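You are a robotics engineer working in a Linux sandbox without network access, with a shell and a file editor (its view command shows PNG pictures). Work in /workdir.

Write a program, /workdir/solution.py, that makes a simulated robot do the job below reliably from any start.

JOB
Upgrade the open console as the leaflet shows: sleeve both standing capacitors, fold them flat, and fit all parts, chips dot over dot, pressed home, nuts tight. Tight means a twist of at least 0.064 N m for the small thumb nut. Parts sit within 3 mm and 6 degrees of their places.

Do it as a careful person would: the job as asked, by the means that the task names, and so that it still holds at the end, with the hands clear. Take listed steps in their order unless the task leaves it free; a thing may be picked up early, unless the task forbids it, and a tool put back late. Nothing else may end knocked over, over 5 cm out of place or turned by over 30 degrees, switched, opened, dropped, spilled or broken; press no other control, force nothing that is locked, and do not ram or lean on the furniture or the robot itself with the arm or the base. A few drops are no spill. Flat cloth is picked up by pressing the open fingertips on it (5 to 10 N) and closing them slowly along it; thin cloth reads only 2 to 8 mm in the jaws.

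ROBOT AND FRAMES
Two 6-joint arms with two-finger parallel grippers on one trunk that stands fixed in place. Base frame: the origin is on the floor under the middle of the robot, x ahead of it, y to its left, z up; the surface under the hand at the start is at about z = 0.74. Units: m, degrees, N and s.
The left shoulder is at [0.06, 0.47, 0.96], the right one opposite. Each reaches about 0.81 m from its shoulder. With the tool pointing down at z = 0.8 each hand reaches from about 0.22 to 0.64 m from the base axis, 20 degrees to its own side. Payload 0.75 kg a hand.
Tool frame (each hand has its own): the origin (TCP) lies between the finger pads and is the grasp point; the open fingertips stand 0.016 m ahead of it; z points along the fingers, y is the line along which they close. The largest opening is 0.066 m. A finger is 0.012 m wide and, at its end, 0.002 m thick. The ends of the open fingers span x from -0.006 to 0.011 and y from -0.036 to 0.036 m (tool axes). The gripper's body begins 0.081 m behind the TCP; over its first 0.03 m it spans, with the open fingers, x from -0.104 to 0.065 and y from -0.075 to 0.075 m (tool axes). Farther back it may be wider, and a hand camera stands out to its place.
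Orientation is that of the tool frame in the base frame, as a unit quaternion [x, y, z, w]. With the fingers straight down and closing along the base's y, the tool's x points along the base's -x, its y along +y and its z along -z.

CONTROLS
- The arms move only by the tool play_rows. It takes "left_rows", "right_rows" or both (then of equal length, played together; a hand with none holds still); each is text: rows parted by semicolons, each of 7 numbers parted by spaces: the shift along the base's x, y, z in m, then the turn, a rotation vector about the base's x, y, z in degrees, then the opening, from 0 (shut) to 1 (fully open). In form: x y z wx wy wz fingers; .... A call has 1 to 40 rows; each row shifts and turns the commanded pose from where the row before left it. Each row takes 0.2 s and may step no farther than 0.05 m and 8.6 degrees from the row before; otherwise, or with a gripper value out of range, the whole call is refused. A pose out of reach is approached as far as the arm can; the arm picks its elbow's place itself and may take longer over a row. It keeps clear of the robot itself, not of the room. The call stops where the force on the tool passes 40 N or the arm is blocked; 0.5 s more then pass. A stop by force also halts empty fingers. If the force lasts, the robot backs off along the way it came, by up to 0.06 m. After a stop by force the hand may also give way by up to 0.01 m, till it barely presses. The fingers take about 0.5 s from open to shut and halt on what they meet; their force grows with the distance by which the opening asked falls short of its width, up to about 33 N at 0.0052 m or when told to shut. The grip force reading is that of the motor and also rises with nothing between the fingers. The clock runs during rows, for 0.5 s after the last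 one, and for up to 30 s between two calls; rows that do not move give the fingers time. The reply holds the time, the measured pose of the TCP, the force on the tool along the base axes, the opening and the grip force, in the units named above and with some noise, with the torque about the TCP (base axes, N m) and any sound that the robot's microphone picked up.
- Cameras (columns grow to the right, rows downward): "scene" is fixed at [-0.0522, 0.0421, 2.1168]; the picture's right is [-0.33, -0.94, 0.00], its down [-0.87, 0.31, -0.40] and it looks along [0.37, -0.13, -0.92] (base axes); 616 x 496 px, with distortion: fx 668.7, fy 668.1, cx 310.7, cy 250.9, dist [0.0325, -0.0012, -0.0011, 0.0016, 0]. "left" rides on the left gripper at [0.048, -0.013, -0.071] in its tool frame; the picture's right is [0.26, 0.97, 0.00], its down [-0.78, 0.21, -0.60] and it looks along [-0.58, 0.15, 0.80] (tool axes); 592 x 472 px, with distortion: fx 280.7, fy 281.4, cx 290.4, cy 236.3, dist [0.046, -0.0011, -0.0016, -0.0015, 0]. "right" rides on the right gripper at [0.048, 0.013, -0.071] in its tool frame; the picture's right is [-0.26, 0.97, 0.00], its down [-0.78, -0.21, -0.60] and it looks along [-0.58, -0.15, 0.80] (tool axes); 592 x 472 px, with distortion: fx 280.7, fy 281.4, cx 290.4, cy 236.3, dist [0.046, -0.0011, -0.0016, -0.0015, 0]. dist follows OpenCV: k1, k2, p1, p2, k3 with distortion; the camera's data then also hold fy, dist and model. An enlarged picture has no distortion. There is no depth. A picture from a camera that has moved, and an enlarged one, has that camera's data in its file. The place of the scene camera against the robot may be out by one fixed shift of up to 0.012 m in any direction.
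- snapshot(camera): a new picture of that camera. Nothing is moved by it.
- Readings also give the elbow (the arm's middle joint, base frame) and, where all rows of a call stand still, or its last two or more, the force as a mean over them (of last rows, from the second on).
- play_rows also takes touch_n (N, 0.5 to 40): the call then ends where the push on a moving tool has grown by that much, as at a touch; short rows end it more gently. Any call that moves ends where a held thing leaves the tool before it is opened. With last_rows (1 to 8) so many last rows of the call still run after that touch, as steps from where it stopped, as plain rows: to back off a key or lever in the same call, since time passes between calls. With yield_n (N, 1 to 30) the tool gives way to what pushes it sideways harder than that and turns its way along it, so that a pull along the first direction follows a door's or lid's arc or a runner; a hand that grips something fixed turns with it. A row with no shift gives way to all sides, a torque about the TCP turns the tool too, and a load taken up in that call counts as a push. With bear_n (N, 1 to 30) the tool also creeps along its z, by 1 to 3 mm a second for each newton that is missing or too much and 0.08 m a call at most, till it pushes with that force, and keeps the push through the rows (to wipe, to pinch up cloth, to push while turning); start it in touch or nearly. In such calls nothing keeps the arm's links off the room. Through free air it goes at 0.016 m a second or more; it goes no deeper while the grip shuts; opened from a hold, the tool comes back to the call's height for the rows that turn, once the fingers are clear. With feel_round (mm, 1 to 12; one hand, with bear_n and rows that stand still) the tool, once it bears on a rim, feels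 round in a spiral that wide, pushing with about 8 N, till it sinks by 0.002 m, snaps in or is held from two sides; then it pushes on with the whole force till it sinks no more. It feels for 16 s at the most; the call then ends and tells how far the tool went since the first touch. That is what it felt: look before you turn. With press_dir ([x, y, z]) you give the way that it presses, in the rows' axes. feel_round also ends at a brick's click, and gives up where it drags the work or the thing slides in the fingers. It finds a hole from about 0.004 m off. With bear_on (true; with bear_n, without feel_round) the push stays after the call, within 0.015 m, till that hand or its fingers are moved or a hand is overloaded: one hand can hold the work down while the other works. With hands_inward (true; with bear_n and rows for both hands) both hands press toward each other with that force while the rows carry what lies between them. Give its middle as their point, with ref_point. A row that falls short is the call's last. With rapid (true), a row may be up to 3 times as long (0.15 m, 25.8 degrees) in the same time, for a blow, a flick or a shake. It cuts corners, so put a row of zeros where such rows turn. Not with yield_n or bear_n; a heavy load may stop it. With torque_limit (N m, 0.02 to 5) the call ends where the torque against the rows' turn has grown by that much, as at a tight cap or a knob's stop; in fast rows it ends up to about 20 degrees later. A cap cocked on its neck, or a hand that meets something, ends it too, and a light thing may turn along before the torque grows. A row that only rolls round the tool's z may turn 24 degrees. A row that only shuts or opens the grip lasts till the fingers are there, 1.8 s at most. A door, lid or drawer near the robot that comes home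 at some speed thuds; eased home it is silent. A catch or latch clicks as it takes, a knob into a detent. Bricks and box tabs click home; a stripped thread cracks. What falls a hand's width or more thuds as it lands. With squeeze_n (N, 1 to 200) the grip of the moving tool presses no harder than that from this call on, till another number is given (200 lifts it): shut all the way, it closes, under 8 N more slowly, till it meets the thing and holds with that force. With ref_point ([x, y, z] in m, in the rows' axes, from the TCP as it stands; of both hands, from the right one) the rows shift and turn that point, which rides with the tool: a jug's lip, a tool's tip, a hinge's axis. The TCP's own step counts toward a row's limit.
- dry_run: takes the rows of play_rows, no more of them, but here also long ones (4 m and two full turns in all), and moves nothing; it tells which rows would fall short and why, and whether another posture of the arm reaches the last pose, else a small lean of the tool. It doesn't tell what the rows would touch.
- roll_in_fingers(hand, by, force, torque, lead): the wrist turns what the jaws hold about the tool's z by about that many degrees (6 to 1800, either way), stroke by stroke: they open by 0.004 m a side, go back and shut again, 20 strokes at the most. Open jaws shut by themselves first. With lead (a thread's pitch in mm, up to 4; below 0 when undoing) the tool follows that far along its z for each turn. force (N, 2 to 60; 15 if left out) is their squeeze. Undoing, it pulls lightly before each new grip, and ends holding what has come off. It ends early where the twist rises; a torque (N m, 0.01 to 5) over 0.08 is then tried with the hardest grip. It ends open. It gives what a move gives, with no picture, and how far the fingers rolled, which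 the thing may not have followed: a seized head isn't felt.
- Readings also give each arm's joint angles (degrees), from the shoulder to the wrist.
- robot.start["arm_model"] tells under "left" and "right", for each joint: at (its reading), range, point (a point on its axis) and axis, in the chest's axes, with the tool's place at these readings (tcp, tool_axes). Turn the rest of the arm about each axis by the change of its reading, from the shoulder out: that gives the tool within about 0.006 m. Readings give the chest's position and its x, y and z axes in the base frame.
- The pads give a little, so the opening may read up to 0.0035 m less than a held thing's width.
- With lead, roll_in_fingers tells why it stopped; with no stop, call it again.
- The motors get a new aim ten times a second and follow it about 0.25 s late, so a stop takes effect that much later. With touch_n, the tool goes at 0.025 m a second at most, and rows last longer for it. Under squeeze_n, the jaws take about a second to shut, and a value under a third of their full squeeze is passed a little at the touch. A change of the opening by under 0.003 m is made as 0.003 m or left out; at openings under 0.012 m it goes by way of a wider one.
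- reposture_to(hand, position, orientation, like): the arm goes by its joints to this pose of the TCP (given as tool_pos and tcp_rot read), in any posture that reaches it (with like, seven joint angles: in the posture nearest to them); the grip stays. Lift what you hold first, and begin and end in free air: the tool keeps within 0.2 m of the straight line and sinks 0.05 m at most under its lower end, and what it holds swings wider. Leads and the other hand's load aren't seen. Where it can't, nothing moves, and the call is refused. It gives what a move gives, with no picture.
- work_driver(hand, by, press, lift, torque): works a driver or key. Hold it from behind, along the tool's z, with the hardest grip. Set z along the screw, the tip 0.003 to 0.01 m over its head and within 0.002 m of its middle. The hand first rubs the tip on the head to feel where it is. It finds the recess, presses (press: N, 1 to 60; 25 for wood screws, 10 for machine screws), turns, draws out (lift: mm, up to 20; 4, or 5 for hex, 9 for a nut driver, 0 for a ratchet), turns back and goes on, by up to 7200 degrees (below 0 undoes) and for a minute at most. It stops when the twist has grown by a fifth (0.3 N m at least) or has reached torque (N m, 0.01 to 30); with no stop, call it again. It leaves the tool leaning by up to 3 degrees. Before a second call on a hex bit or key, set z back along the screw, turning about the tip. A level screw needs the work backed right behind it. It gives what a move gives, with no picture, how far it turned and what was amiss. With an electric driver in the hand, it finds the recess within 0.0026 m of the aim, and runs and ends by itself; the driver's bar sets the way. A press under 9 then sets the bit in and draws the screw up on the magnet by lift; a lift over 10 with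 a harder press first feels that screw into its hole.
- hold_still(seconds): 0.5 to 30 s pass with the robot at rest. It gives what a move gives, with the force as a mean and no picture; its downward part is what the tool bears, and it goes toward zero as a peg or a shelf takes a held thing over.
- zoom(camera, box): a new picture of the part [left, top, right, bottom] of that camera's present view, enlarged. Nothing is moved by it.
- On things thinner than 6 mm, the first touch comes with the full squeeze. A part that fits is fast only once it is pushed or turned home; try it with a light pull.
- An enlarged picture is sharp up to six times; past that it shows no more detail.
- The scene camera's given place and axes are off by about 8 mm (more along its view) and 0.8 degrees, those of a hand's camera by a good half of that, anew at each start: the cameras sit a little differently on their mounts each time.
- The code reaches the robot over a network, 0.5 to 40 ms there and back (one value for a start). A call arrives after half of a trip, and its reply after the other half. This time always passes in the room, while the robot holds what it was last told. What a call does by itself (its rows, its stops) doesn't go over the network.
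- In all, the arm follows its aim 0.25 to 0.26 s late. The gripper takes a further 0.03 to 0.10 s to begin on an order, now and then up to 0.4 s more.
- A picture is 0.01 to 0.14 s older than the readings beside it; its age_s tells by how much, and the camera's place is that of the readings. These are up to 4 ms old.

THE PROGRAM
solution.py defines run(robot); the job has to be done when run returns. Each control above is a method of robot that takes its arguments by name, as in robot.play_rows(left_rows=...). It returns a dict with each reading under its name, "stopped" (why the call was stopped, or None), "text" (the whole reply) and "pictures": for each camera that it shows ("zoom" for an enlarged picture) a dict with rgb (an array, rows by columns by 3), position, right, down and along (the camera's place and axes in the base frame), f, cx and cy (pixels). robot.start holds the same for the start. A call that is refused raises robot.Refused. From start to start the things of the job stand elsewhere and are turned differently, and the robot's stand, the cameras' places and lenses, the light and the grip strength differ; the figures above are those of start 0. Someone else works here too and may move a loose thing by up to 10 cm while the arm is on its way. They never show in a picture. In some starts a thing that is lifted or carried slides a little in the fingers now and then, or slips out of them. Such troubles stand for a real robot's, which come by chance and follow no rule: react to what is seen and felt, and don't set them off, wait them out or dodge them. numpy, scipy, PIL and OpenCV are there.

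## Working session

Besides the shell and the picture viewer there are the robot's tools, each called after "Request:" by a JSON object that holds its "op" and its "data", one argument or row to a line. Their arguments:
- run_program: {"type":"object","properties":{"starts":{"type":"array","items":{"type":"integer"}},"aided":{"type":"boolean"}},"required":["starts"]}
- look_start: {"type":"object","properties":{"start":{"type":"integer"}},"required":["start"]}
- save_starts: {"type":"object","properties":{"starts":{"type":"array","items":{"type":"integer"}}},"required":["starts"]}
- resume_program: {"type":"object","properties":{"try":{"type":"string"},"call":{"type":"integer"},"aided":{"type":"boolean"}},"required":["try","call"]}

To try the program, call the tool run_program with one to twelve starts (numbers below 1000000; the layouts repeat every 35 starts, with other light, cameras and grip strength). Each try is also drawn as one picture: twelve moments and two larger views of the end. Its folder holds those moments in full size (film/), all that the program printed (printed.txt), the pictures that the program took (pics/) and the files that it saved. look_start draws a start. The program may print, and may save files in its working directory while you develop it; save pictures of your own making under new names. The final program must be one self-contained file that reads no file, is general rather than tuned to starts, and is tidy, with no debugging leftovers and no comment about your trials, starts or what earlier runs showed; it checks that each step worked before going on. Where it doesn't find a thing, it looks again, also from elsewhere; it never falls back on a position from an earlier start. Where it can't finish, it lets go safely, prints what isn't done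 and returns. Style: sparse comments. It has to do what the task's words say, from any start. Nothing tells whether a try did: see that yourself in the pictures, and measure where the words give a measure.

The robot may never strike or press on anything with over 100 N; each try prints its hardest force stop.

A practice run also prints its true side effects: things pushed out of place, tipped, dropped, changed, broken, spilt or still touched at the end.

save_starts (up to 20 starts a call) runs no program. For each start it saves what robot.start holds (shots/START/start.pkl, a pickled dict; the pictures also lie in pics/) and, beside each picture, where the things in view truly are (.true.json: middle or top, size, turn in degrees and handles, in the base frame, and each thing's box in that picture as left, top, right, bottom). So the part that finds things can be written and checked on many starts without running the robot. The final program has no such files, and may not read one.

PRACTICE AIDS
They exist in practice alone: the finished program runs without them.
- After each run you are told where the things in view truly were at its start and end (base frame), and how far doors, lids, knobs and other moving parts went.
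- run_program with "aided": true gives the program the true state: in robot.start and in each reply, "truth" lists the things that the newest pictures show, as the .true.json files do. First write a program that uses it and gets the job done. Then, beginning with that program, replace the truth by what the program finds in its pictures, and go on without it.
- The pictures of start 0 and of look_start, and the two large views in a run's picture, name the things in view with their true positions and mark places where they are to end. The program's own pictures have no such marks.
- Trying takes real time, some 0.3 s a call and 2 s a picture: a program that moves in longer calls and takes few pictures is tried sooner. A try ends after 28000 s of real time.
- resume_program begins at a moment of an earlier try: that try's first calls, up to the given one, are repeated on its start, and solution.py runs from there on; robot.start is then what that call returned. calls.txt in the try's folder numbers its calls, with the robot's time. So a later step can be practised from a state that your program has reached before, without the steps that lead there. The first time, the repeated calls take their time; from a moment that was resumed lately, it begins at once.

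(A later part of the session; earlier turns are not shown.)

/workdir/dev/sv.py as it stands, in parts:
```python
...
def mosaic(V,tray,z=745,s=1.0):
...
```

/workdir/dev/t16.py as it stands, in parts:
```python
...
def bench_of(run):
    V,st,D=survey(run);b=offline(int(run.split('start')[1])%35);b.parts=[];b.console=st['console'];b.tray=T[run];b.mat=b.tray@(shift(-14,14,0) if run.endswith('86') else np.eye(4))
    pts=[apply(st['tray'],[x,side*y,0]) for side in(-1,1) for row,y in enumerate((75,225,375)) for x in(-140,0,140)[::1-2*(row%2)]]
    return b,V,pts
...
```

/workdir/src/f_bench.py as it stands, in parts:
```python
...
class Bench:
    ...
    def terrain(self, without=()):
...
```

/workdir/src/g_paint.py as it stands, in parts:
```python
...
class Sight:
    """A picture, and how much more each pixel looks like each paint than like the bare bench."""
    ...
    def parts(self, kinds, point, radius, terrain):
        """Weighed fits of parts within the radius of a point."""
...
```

```bash
cd /workdir; cat dev/spy.py dev/dv.py dev/sv.py dev/aid.py; echo ----; cat dev/t18.py dev/t19.py dev/t20.py; sed -n 1,25p dev/t16.py; cat solution.py
```

```text
import pickle,time,os,numpy as np,cv2
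class Spy:
    """counts calls, gathers truth, logs replies"""
    def __init__(s,robot):
        s._r=robot;s.start=robot.start;s.Refused=robot.Refused;s.n=0;s.truth=[];s.t=0
        s.f=open('replies.pkl','wb');s._keep('start',{},robot.start)
    def _keep(s,name,kw,r):
        for t in r.get('truth') or []:
            s.truth=[o for o in s.truth if o['name']!=t['name'] or (np.linalg.norm(np.subtract(o['centre'],t['centre']))>0.008 and any(k in t['name'] for k in('sleeve','spacer','nut','static','capac')))]+[t]
        s.t=r.get('t',s.t)
        d={k:v for k,v in r.items() if k!='pictures'};d['pictures']={c:{k:v for k,v in p.items() if k!='rgb'} for c,p in (r.get('pictures') or {}).items()}
        pickle.dump((s.n,name,kw,d),s.f);s.f.flush()
    def __getattr__(s,name):
        def call(**kw):
            s.n+=1
            r=getattr(s._r,name)(**kw);s._keep(name,kw,r);return r
        return call
S=None
def start(robot):
    global S,F,V
    S=Spy(robot);F=open('log.txt','w');V=open('views.pkl','wb');np.set_printoptions(precision=2,suppress=True,linewidth=200);return S
def log(*a):
    if S is None: print(*a);return
    print(f'[{S.n} {S.t:.0f}s]',*[round(float(x),2) if isinstance(x,(float,np.floating)) else x for x in a],file=F,flush=True)
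def keep(view,arm,**kw):
    if S is None: return
    view.n=S.n
    pickle.dump(dict(n=S.n,side=arm.side,cam=view.camera,mount=arm.mount,gap=arm.gap,f=view.f,cx=view.middle[0],cy=view.middle[1],**kw),V);V.flush()
def state(tag,**kw):
    if S is not None: pickle.dump(dict(n=S.n,tag=tag,**kw),V);V.flush()
def show(view,tag,*items):
    if S is None: return
    from a_base import inv,apply
    im=np.ascontiguousarray((255*(view.rgb[...,::-1]/255.)**.75).astype(np.uint8))
    for (shape,M),col in zip(items,[(0,255,255),(255,0,255),(0,0,255)]+[(255,255,0)]*50):
        L=inv(view.camera)@M
        for u in view.pixel(apply(L,shape.edges(inv(L)[:3,3])[0])):
            if np.abs(u).max()<3000: cv2.circle(im,tuple((u*16).astype(int)),14,col,-1,cv2.LINE_AA,4)
    cv2.putText(im,f'{getattr(view,"n",S.n)} {tag}',(4,16),0,0.55,(0,255,255),2)
    os.makedirs('dbg',exist_ok=True);cv2.imwrite(f'dbg/{getattr(view,"n",S.n):04d}_{tag.split()[0]}.jpg',im,[1,85])
import sys; sys.path[:0]=['/workdir/src','/workdir/dev','/workdir']
from b_shape import *
import pickle
from mont import mont
def load(run): return pickle.load(open(f'/workdir/runs/{run}/rec.pkl','rb'))
def camera_of(p):
    u,_,v=np.linalg.svd(np.array([p['right'],p['down'],p['along']]).T)
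    return pose(u@v,np.array(p['position'])*1000)
def truthB(tr):
    t=[t for t in tr if t['name']=='open console'][0]
    return pose(rot(EZ,t['yaw']*DEG),[t['centre'][0]*1000,t['centre'][1]*1000,745])
def draw(view,shape,M,label=None,im=None,col=(0,255,255),scale=1):
    if im is None:
        im=np.ascontiguousarray(view.rgb[...,::-1]).copy()
        if scale!=1: im=cv2.resize(im,None,fx=scale,fy=scale,interpolation=cv2.INTER_CUBIC)
    L=inv(view.camera)@M
    P=shape.edges(inv(L)[:3,3])[0]
    for u in view.pixel(apply(L,P)):
        if np.abs(u).max()<3000: cv2.circle(im,tuple((((u+.5)*scale-.5)*16).astype(int)),12,col,-1,cv2.LINE_AA,4)
    if label is not None: cv2.putText(im,str(label),(4,16),0,0.55,(0,255,255),2)
    return im
from scipy.spatial.transform import Rotation as Ro
def toolof(r,h): return pose(Ro.from_quat(r[h+'_tcp_rot']).as_matrix(),np.array(r[h+'_tool_pos'])*1000)
np.set_printoptions(precision=2,suppress=True,linewidth=170)
def stream(path):
    out=[];f=open(path,'rb')
    while True:
        try: out.append(pickle.load(f))
        except EOFError: return out
def replies(run): return stream(f'/workdir/runs/{run}/replies.pkl')
def views(run): return stream(f'/workdir/runs/{run}/views.pkl')
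import glob,functools,os
@functools.lru_cache(None)
def picfiles(run):
    calls=[int(l.split()[0]) for l in open(f'/workdir/runs/{run}/calls.txt') if l.split()[-1]=='zoom']
    files=sorted(glob.glob(f'/workdir/runs/{run}/pics/*_zoom.png'),key=lambda f:int(os.path.basename(f).split('_')[0]))
    return dict(zip(calls,files))
def view_of(run,d):
    from c_hand import block_fingers
    rgb=cv2.imread(picfiles(run)[d['n']])[...,::-1]
    v=View(dict(rgb=np.ascontiguousarray(rgb),f=d['f'],cx=d['cx'],cy=d['cy']),d['cam']);block_fingers(v,d['mount'],d['gap']);v.n=d['n'];return v
from dv import *
def survey(run):
    vs=views(run);st=[v for v in vs if v.get('tag')=='survey'][0]
    byn={v['n']:v for v in vs if 'cam' in v}
    return [view_of(run,byn[n]) for n in st['views']],st,[byn[n] for n in st['views']]
if 0:
    V,st,D=survey(sys.argv[1])
    ims=[]
    for v in V:
        im=np.ascontiguousarray(v.rgb[...,::-1]);im[v.blocked>0]//=2
        ray=v.rays(np.array(v.rgb.shape[1::-1])/2)
        cv2.putText(im,f'{v.n} {angle(ray,-EZ)/DEG:.0f}',(4,26),0,0.9,(0,255,255),2);ims.append(cv2.resize(im,None,fx=.55,fy=.55,interpolation=cv2.INTER_AREA))
    print(V[0].rgb.shape,V[0].f)
    h,w=ims[0].shape[:2];ims=[cv2.resize(i,(w,h)) for i in ims]
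    cv2.imwrite('tmp/sv.jpg',np.vstack([np.hstack(ims[i:i+6]) for i in range(0,18,6)]),[1,90])
def tray_of(run):
    from f_bench import TRAY,level,FLOOR
    vs=views(run);st=[v for v in vs if v.get('tag')=='survey'][0];cams=[v for v in vs if 'cam' in v]
    k=[i for i,v in enumerate(cams) if v['n'] in(st['views'][0],st['views'][9])]
    out=[]
    for i in k:
        view=view_of(run,cams[i-1]);M=shift(*(st['console'][:2,3]-[20,0]),FLOOR)
        fits=[track(TRAY,view,shift(x,y,0)@M,25,stiffness((20,20,1),(.3,.3,1)),grain=1.6) for x in(-40,0,40) for y in(-40,0,40)]
        f=max(fits,key=lambda f:f.score);out.append(f.pose)
    return level(blend(*out,.5),FLOOR)
def mosaic(V,tray,z=745,s=1.0):
    g=np.stack(np.meshgrid(np.arange(-470,470,s),np.arange(-230,230,s)),-1)[::-1,::-1]
    P=apply(tray,np.concatenate([g[...,::-1],np.full(g.shape[:2]+(1,),z-745.)],-1))
    out=np.zeros(g.shape[:2]+(3,),np.uint8);best=np.full(g.shape[:2],9.)
    for v in V:
        u=v.project(P);a=np.where(v.free(u),angle(P-v.camera[:3,3],-EZ),9)
        im=sample(v.rgb,u);m=a<best;out[m]=im[m];best=np.minimum(a,best)
    return out
import sys; sys.path[:0]=['/workdir/dev','/workdir/src']
from h_plan import *
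import json,pickle
NAMES={'shrink sleeve':SLEEVE,'boot chip':BOOT,'static memory chip':MEMORY,'nylon spacer':SPACER,'upgrade card':CARD,'small thumb nut':NUT,'graphics chip':GRAPHICS,'modulator lid':LID,'heat sink':SINK,'jack block':JACK,'cartridge guide':GUIDE}
def guesses(t):
    k=NAMES[t['name']];c=np.array(t['centre'])*1000;tl=t['tilt']*DEG
    Rs=[rot(EZ,t['yaw']*DEG)] if tl==0 else [rot(EZ,(t['yaw']+d)*DEG)@rot(ax,s*tl) for d in(0,90,180,270) for ax in(EX,EY) for s in(-1,1)]
    return [pose(R,c-R@k.middle) for R in Rs]
def offline(s,drag=(0,0)):
    class R: start=pickle.load(open(f'/workdir/shots/{s}/start.pkl','rb'))
    b=Bench(R);T={}
    for c in('scene','left','right'):
        for t in json.load(open(f'/workdir/shots/{s}/pics/000_{c}.true.json'))['things']: T[t['name'],tuple(t['centre'])]=t
    for t in T.values():
        if t['name'] in NAMES:
            k=NAMES[t['name']];G=guesses(t)
            if k is JACK and t['tilt']: G=[M for M in G if (M[2,0]>.9 if t['tilt']==90 else M[2,0]<-.3)] or G
            elif t['tilt']==90 and k is not SLEEVE: G=[M for M in G if abs(M[2,1])>.9]
            b.parts.append(Part(k,G[0]));b.parts[-1].t=t
            if k is LID: b.tray=shift(*(np.array(t['centre'][:2])*1000-[65,295]),FLOOR)
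        elif 'console' in t['name']: b.console=pose(rot(EZ,t['yaw']*DEG),np.r_[np.array(t['centre'][:2])*1000+drag,FLOOR])
    b.surveyed=True
    return b
----
from t16 import *
for s in sys.argv[1:]:
    run=f'011_start{s}';b,V,pts=bench_of(run);t=time.time();land=b.terrain();fits=[]
    for i,(v,p) in enumerate(zip(V,pts)):
        for f in Sight(b,v,p).parts(KINDS,p,88,land): fits.append(dict(kind=f.kind.name,pose=f.pose,features=f.features,in_view=f.in_view,score=f.score,tile=i))
    pickle.dump(fits,open(f'/workdir/tmp/fits{s}.pkl','wb'));print(s,len(fits),time.time()-t)
from t16 import *
import g_paint
from scipy.optimize import minimize
K={k.name:k for k in KINDS};SS=(113,114,216,210,188,192,151,152,84,86,50,39);F={}
def good(f,g):
    if f.kind.name!=g[0] or norm((f.c-g[1])[:2])>(2.5 if f.kind is SLEEVE else 4): return False
    return f.kind in(SLEEVE,GUIDE,SPACER) or abs(angle(f.pose[:3,2],EZ)/DEG-g[2])<30
groups=[];neg=[]
for s in SS:
    F[s]=[]
    for d in pickle.load(open(f'/workdir/tmp/fits{s}.pkl','rb')):
        f=Fit(d['pose'],d['score']);f.kind=K[d['kind']];f.features=d['features'];f.in_view=d['in_view'];f.tile=d['tile'];f.c=apply(f.pose,f.kind.middle);F[s].append(f)
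    for g in GT[f'011_start{s}']:
        for tile in range(18):
            near=[f for f in F[s] if f.tile==tile and norm((f.c-g[1])[:2])<K[g[0]].radius+5 and f.in_view>.5];pos=[f for f in near if good(f,g) and f.in_view>.85]
            if pos: groups.append((np.array([f.features for f in pos]),np.array([f.features for f in near if f not in pos and not good(f,g) and not any(good(f,h) for h in GT[f'011_start{s}'])]+[np.zeros(len(WEIGHTS))])))
    neg+=[f.features for f in F[s] if f.in_view>.5 and all(norm((f.c-g[1])[:2])>45 for g in GT[f'011_start{s}'])]
neg=np.array([n for n in neg if n@WEIGHTS<.55*n[1]])
def loss(x):
    w=np.r_[1,x];L=0
    for P,N in groups: p=(P@w).max();L+=np.logaddexp(0,((N@w).max()-p)/(P[0,1]*.08+10))
    return L+.1*np.logaddexp(0,(neg@w-.1*neg[:,1])/25).sum()+((w-WEIGHTS)**2/(.15+.3*np.abs(WEIGHTS))**2).sum()*2.5
if sys.argv[1]=='fit':
    r=minimize(loss,WEIGHTS[1:],method='Powell');W=np.r_[1,r.x];print(len(groups),len(neg),loss(WEIGHTS[1:]),r.fun,W)
else: W=WEIGHTS
crops=[]
for s in SS:
    run=f'011_start{s}';fits=F[s];b=None
    for f in fits: f.worth=f.features@W;f.likeness=f.worth/(f.features[1]+5)
    got=share_out(fits,[k for k,_ in STEPS]);out=[]
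    for g in GT[run]:
        if not any(good(f,g) for f in got):
            near=sorted([f for f in fits if norm(f.c-g[1])<15 and f.in_view>.5],key=lambda f:-f.worth)
            show=near[:1]+[f for f in near if good(f,g)][:1];print(s,'MISS',g[0],g[2],[(f.kind.name[:5],round(f.worth),round(angle(f.pose[:3,2],EZ)/DEG),round(norm(f.c-g[1])),round(float(f.in_view),1)) for f in show]);out+=show[:1]
    for f in got:
        if not any(norm(f.c-g[1])<15 for g in GT[run]): print(s,'  extra',f.kind.name,round(f.worth),round(f.likeness,2));out+=[f]*int(f.likeness<.5)
    print(s,'lowest',[(f.kind.name[:5],round(f.worth),round(float(f.likeness),2)) for f in sorted(got,key=lambda f:f.likeness)[:2]])
    if out:
        V=survey(run)[0]
        for f in out:
            v=V[f.tile];im=draw(v,f.kind.shape,f.pose,scale=1.5);u=(v.project(f.c)*1.5).astype(int).clip(0,np.array(im.shape[1::-1]));im=np.pad(im,((90,90),(90,90),(0,0)))[u[1]:u[1]+180,u[0]:u[0]+180].copy()
            cv2.putText(im,f'{s} {f.kind.name[:8]}',(3,14),0,.5,(0,0,255),1);crops.append(im)
crops+=[crops[0]*0]*(-len(crops)%10)
cv2.imwrite('/workdir/tmp/m.jpg',np.vstack([np.hstack(crops[i:i+10]) for i in range(0,len(crops),10)]))
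from t16 import *
import g_paint
K={k.name:k for k in KINDS}
for a in sys.argv[1:]:
    s,name=a.split(':');run=f'011_start{s}';b,V,pts=bench_of(run);land=b.terrain()
    for g in [g for g in GT[run] if g[0].startswith(name)]:
        k=K[g[0]];i=np.argmin([norm((p-g[1])[:2]) for p in pts]);S=Sight(b,V[i],pts[i])
        lies=[l for l in k.lies if abs(angle(l[:3,2],EZ)/DEG-g[2])<30]
        c=[S.weigh(k,shift(g[1]-apply(M,k.middle))@M,2) for l in lies for y in range(0,360,6) for M in[pose(rot(EZ,y*DEG))@l]]
        f=max(c,key=lambda f:f.worth);p=S.polish(k,f.pose)
        print(s,g[0],'true',round(f.worth),round(p.worth),p.features.round(),apply(p.pose,k.middle)-g[1])
        G=[x for kind in KINDS for x in S.guesses(kind,pts[i],88)];near=lambda L:sorted([x for x in L if norm((apply(x.pose,x.kind.middle)-g[1])[:2])<14],key=lambda x:-x.worth)
        d=lambda x:(x.kind.name[:4],round(x.worth),round(angle(x.pose[:3,2],EZ)/DEG),round(norm((apply(x.pose,x.kind.middle)-g[1])[:2])),round(min(angle(x.pose[:3,j],s*p.pose[:3,j]) for s in(1,-1) for j in [2 if k is SLEEVE else 0])/DEG))
        N=near(G);print('   guesses',len(N),[d(x) for x in N[:2]],'own',[(N.index(x),d(x)) for x in N if x.kind is k])
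from sv import *
from aid import *
import time
T=pickle.load(open('/workdir/tmp/trays.pkl','rb'));GT=pickle.load(open('/workdir/tmp/gt.pkl','rb'))
def bench_of(run):
    V,st,D=survey(run);b=offline(int(run.split('start')[1])%35);b.parts=[];b.console=st['console'];b.tray=T[run];b.mat=b.tray@(shift(-14,14,0) if run.endswith('86') else np.eye(4))
    pts=[apply(st['tray'],[x,side*y,0]) for side in(-1,1) for row,y in enumerate((75,225,375)) for x in(-140,0,140)[::1-2*(row%2)]]
    return b,V,pts
if __name__=='__main__':
  crops=[]
  for s in sys.argv[1:]:
    run=f'011_start{s}';b,V,pts=bench_of(run);t=time.time();land=b.terrain();fits=[];ts=0
    for v,p in zip(V,pts):
        t1=time.time();S=Sight(b,v,p);ts+=time.time()-t1
        for f in S.parts(KINDS,p,82,land): f.view=v;fits.append(f)
    got=share_out(fits,[k for k,_ in STEPS]);print(run,len(fits),'fits',len(got),'got',round(ts,1),round(time.time()-t,1),'s')
    for f in got:
        c=apply(f.pose,f.kind.middle);g=min([g for g in GT[run] if g[0]==f.kind.name],key=lambda g:norm(g[1]-c),default=None)
        tilt=angle(f.pose[:3,2],EZ)/DEG
        rival=max([o for o in fits if o.kind is not f.kind and overlap(o,f)>.35],key=lambda o:o.worth,default=None)
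        bad=g is None or norm(g[1]-c)>4 or (abs(tilt-g[2])>12 and f.kind not in(SLEEVE,GUIDE,SPACER)) or f.likeness<.85 or (rival and rival.worth>f.worth)
        if bad:
            print('  ',f.kind.name,f'w{f.worth:.0f} l{f.likeness:.2f} e{f.score:.2f} tilt {tilt:.0f}',(c-g[1],g[2]) if g else None,(rival.kind.name,round(rival.worth)) if rival else '')
            im=draw(f.view,f.kind.shape,f.pose,scale=2);u=(f.view.project(c)*2).astype(int);im=np.pad(im,((110,110),(110,110),(0,0)))[u[1]:u[1]+220,u[0]:u[0]+220].copy()
            cv2.putText(im,f'{s} {f.kind.name[:8]}',(3,14),0,.5,(0,0,255),1);crops.append(im)
import sys; sys.path[:0]=['/workdir/dev','/workdir/src']
from exp4 import run
```

```bash
cd /workdir; grep -n "def result" -A14 dev/exp2.py; grep -n "def orient" -A14 dev/exp2.py; head -8 dev/exp2.py; ls start0/pics; ls runs/011_start39; cat runs/011_start39/printed.txt | tail -5
```

```text
22:def result(b,arm,part,seat):
23-    kind=part.kind;part.seat=seat;v=arm.look_at(apply(b.console@seat,kind.middle),100);part.seat=None
24-    g=b.see_console(arm,v,[(kind.shape,b.console@seat)])
25-    f=track(kind.shape,v,g.pose@seat,4,stiffness(3,3),grain=.4);spy.show(v,'left',(b.board(),g.pose),(kind.shape,f.pose))
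26-    E=inv(g.pose)@f.pose;spy.log('RESULT',kind.name,f.score,E[:3,3]-seat[:3,3],rotvec(E[:3,:3]@seat[:3,:3].T)/DEG)
27-    part.seat=seat;part.pose=b.console@seat
28-def fit_part(b,part,at,e):
29-    kind=part.kind
30-    if kind is SLEEVE: orient(b,part)
31-    for n in range(5):
32-        m=plan(b,part,b.console@shift(at),lean_cost=2 if kind is NUT else .7)
33-        b.pick(part,m)
34-        if m.final: break
35-        b.set_down(part,m)
36-    arm=m.arm
12:def orient(b,p):
13-    best=None
14-    for arm in b.arms:
15-        q,rays=viewpoints(arm,p.middle,170,b.terrain())
16-        if len(q):
17-            c=angle(rays,-EZ)+.1*effort(q,arm.goal)
18-            if best is None or c.min()<best[0]: best=c.min(),arm,q[np.argmin(c)]
19-    arm=best[1];b.clear_for(arm);arm.opening=JAWS;travel(arm,best[2],b.terrain());v=arm.look_at(p.middle,90)
20-    fs=[track(p.kind.shape,v,shift(p.middle)@pose(rot(EZ,t*DEG))@shift(-p.middle)@p.pose,14,about_middle(p.kind,p.pose,(6,6,1),(2,2,8)),grain=.5) for t in range(0,180,10)]
21-    f=max(fs,key=lambda f:f.score);p.pose=f.pose;spy.log('orient',f.score,p.middle);spy.show(v,'orient',(p.kind.shape,f.pose))
22-def result(b,arm,part,seat):
23-    kind=part.kind;part.seat=seat;v=arm.look_at(apply(b.console@seat,kind.middle),100);part.seat=None
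24-    g=b.see_console(arm,v,[(kind.shape,b.console@seat)])
25-    f=track(kind.shape,v,g.pose@seat,4,stiffness(3,3),grain=.4);spy.show(v,'left',(b.board(),g.pose),(kind.shape,f.pose))
26-    E=inv(g.pose)@f.pose;spy.log('RESULT',kind.name,f.score,E[:3,3]-seat[:3,3],rotvec(E[:3,:3]@seat[:3,:3].T)/DEG)
from aid import *
from i_hands import *
import os,traceback
np.set_printoptions(precision=2,suppress=True,linewidth=200)
ENTRY={SLEEVE:32,BOOT:5,MEMORY:5,GRAPHICS:5,SPACER:19,CARD:9,NUT:6,LID:10,SINK:17,JACK:6,GUIDE:15}
def setup(robot):
    n=int(os.getcwd().split('start')[-1]);o=offline(n%35)
    b=Hands(robot);b.prepare();spy.log('true console',o.console[:3,3])
000_left.json
000_left.png
000_right.json
000_right.png
000_scene.json
000_scene.png
calls.txt
dbg
film
film.png
log.txt
pics
printed.txt
replies.pkl
solution.py
views.pkl
```

View /workdir/start0/pics/000_scene.png

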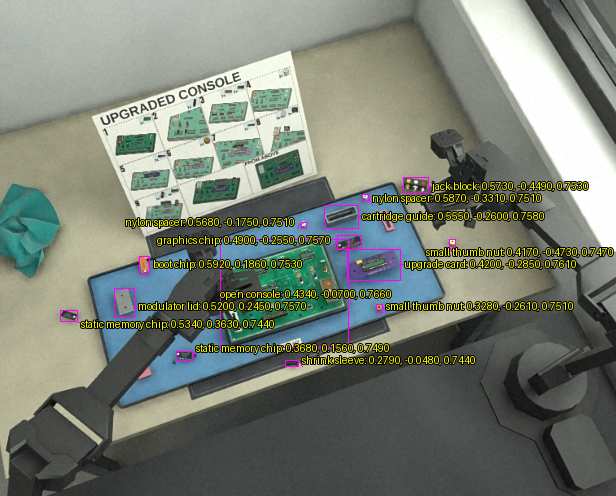

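```bash
cd /workdir; cat > dev/t21.py <<'E'
from t16 import *
run='011_start'+sys.argv[1];b,V,pts=bench_of(run)
cv2.imwrite('/workdir/tmp/m.jpg',mosaic(V,b.tray,s=.7)[...,::-1],[1,90])
E
export OMP_NUM_THREADS=1; cd dev; python3 t21.py 188
```

```text
(no output)
```

View /workdir/tmp/m.jpg

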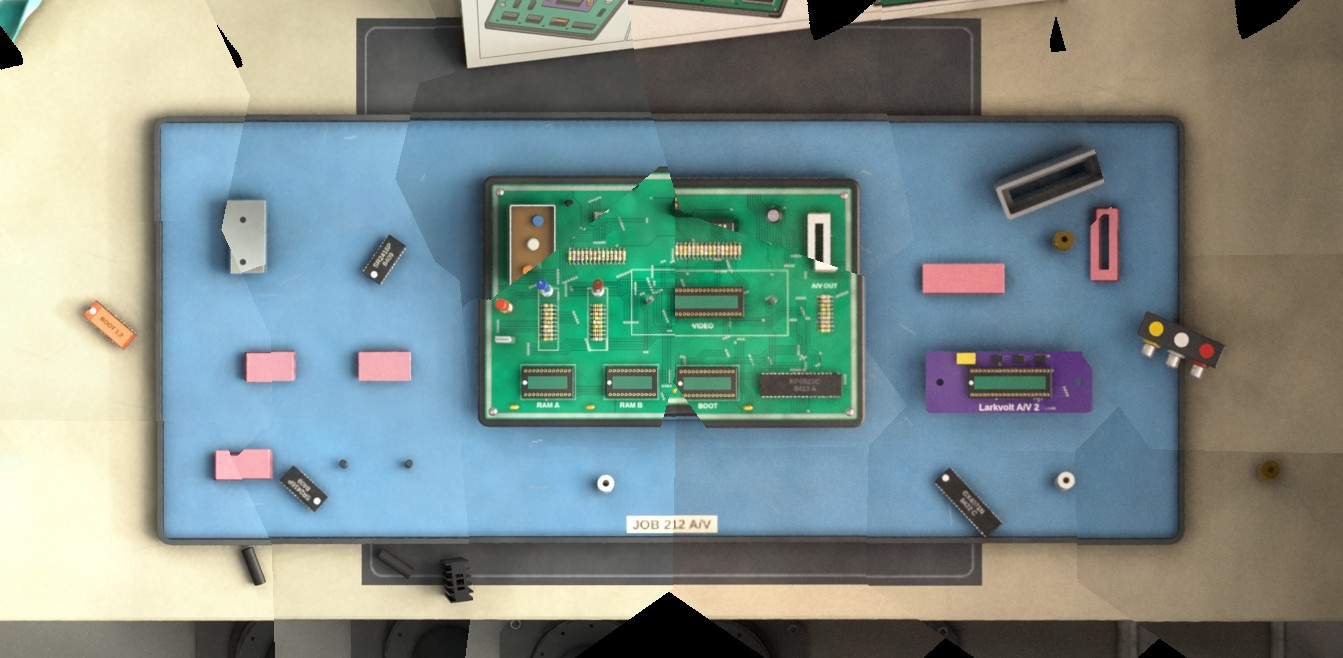

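```bash
cd /workdir/dev; export OMP_NUM_THREADS=1; cat > t22.py <<'E'
from t16 import *
import cProfile,pstats
run='011_start'+sys.argv[1];b,V,pts=bench_of(run);land=b.terrain()
def go():
    for v,p in zip(V,pts):
        t=time.time();n=len(Sight(b,v,p).parts(KINDS,p,88,land));print(n,round(time.time()-t,1),end='; ')
cProfile.run('go()','/tmp/prof');pstats.Stats('/tmp/prof').sort_stats('cumtime').print_stats(22)
E
python3 t22.py 188 2>&1 | cut -c1-150 | grep -v '^$'
```

```text
1 1.6; 3 0.7; 152 17.9; 84 14.3; 17 2.6; 10 4.8; 3 0.5; 15 3.6; 0 0.2; 32 5.8; 4 0.7; 108 8.4; 92 10.2; 27 3.6; 54 9.4; 33 6.9; 59 9.4; 43 7.7; Sun De
         8430406 function calls (8427915 primitive calls) in 100.932 seconds
   Ordered by: cumulative time
   List reduced from 360 to 22 due to restriction <22>
   ncalls  tottime  percall  cumtime  percall filename:lineno(function)
     5188   20.249    0.004   52.273    0.010 /workdir/src/g_paint.py:131(weigh)
      737    0.038    0.000   28.086    0.038 /workdir/src/g_paint.py:162(polish)
      737    2.329    0.003   23.419    0.032 /workdir/src/b_shape.py:264(fit_edges)
     7393    6.348    0.001   15.498    0.002 /workdir/src/b_shape.py:135(edges)
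     2202    4.399    0.002   10.238    0.005 /workdir/src/b_shape.py:234(find_steps)
   314539    8.582    0.000    8.582    0.000 {method 'reduce' of 'numpy.ufunc' objects}
     1355    0.158    0.000    6.080    0.004 /workdir/src/g_paint.py:170(guesses)
     5686    0.538    0.000    4.909    0.001 /workdir/src/g_paint.py:22(paint_map)
     8250    0.216    0.000    4.709    0.001 {built-in method builtins.sum}
     7393    0.924    0.000    4.325    0.001 /workdir/src/b_shape.py:224(project_edges)
    10376    1.962    0.000    4.245    0.000 /workdir/src/g_paint.py:140(at)
     7393    2.674    0.000    3.617    0.000 /workdir/src/b_shape.py:114(hides)
    20019    0.033    0.000    3.501    0.000 /workdir/src/g_paint.py:183(<genexpr>)
    13281    3.458    0.000    3.458    0.000 {matchTemplate}
    71034    0.303    0.000    3.162    0.000 /workdir/src/a_base.py:54(norm)
    60581    0.144    0.000    2.911    0.000 {method 'clip' of 'numpy.ndarray' objects}
    66505    2.891    0.000    2.891    0.000 /workdir/src/b_shape.py:188(pixel)
```

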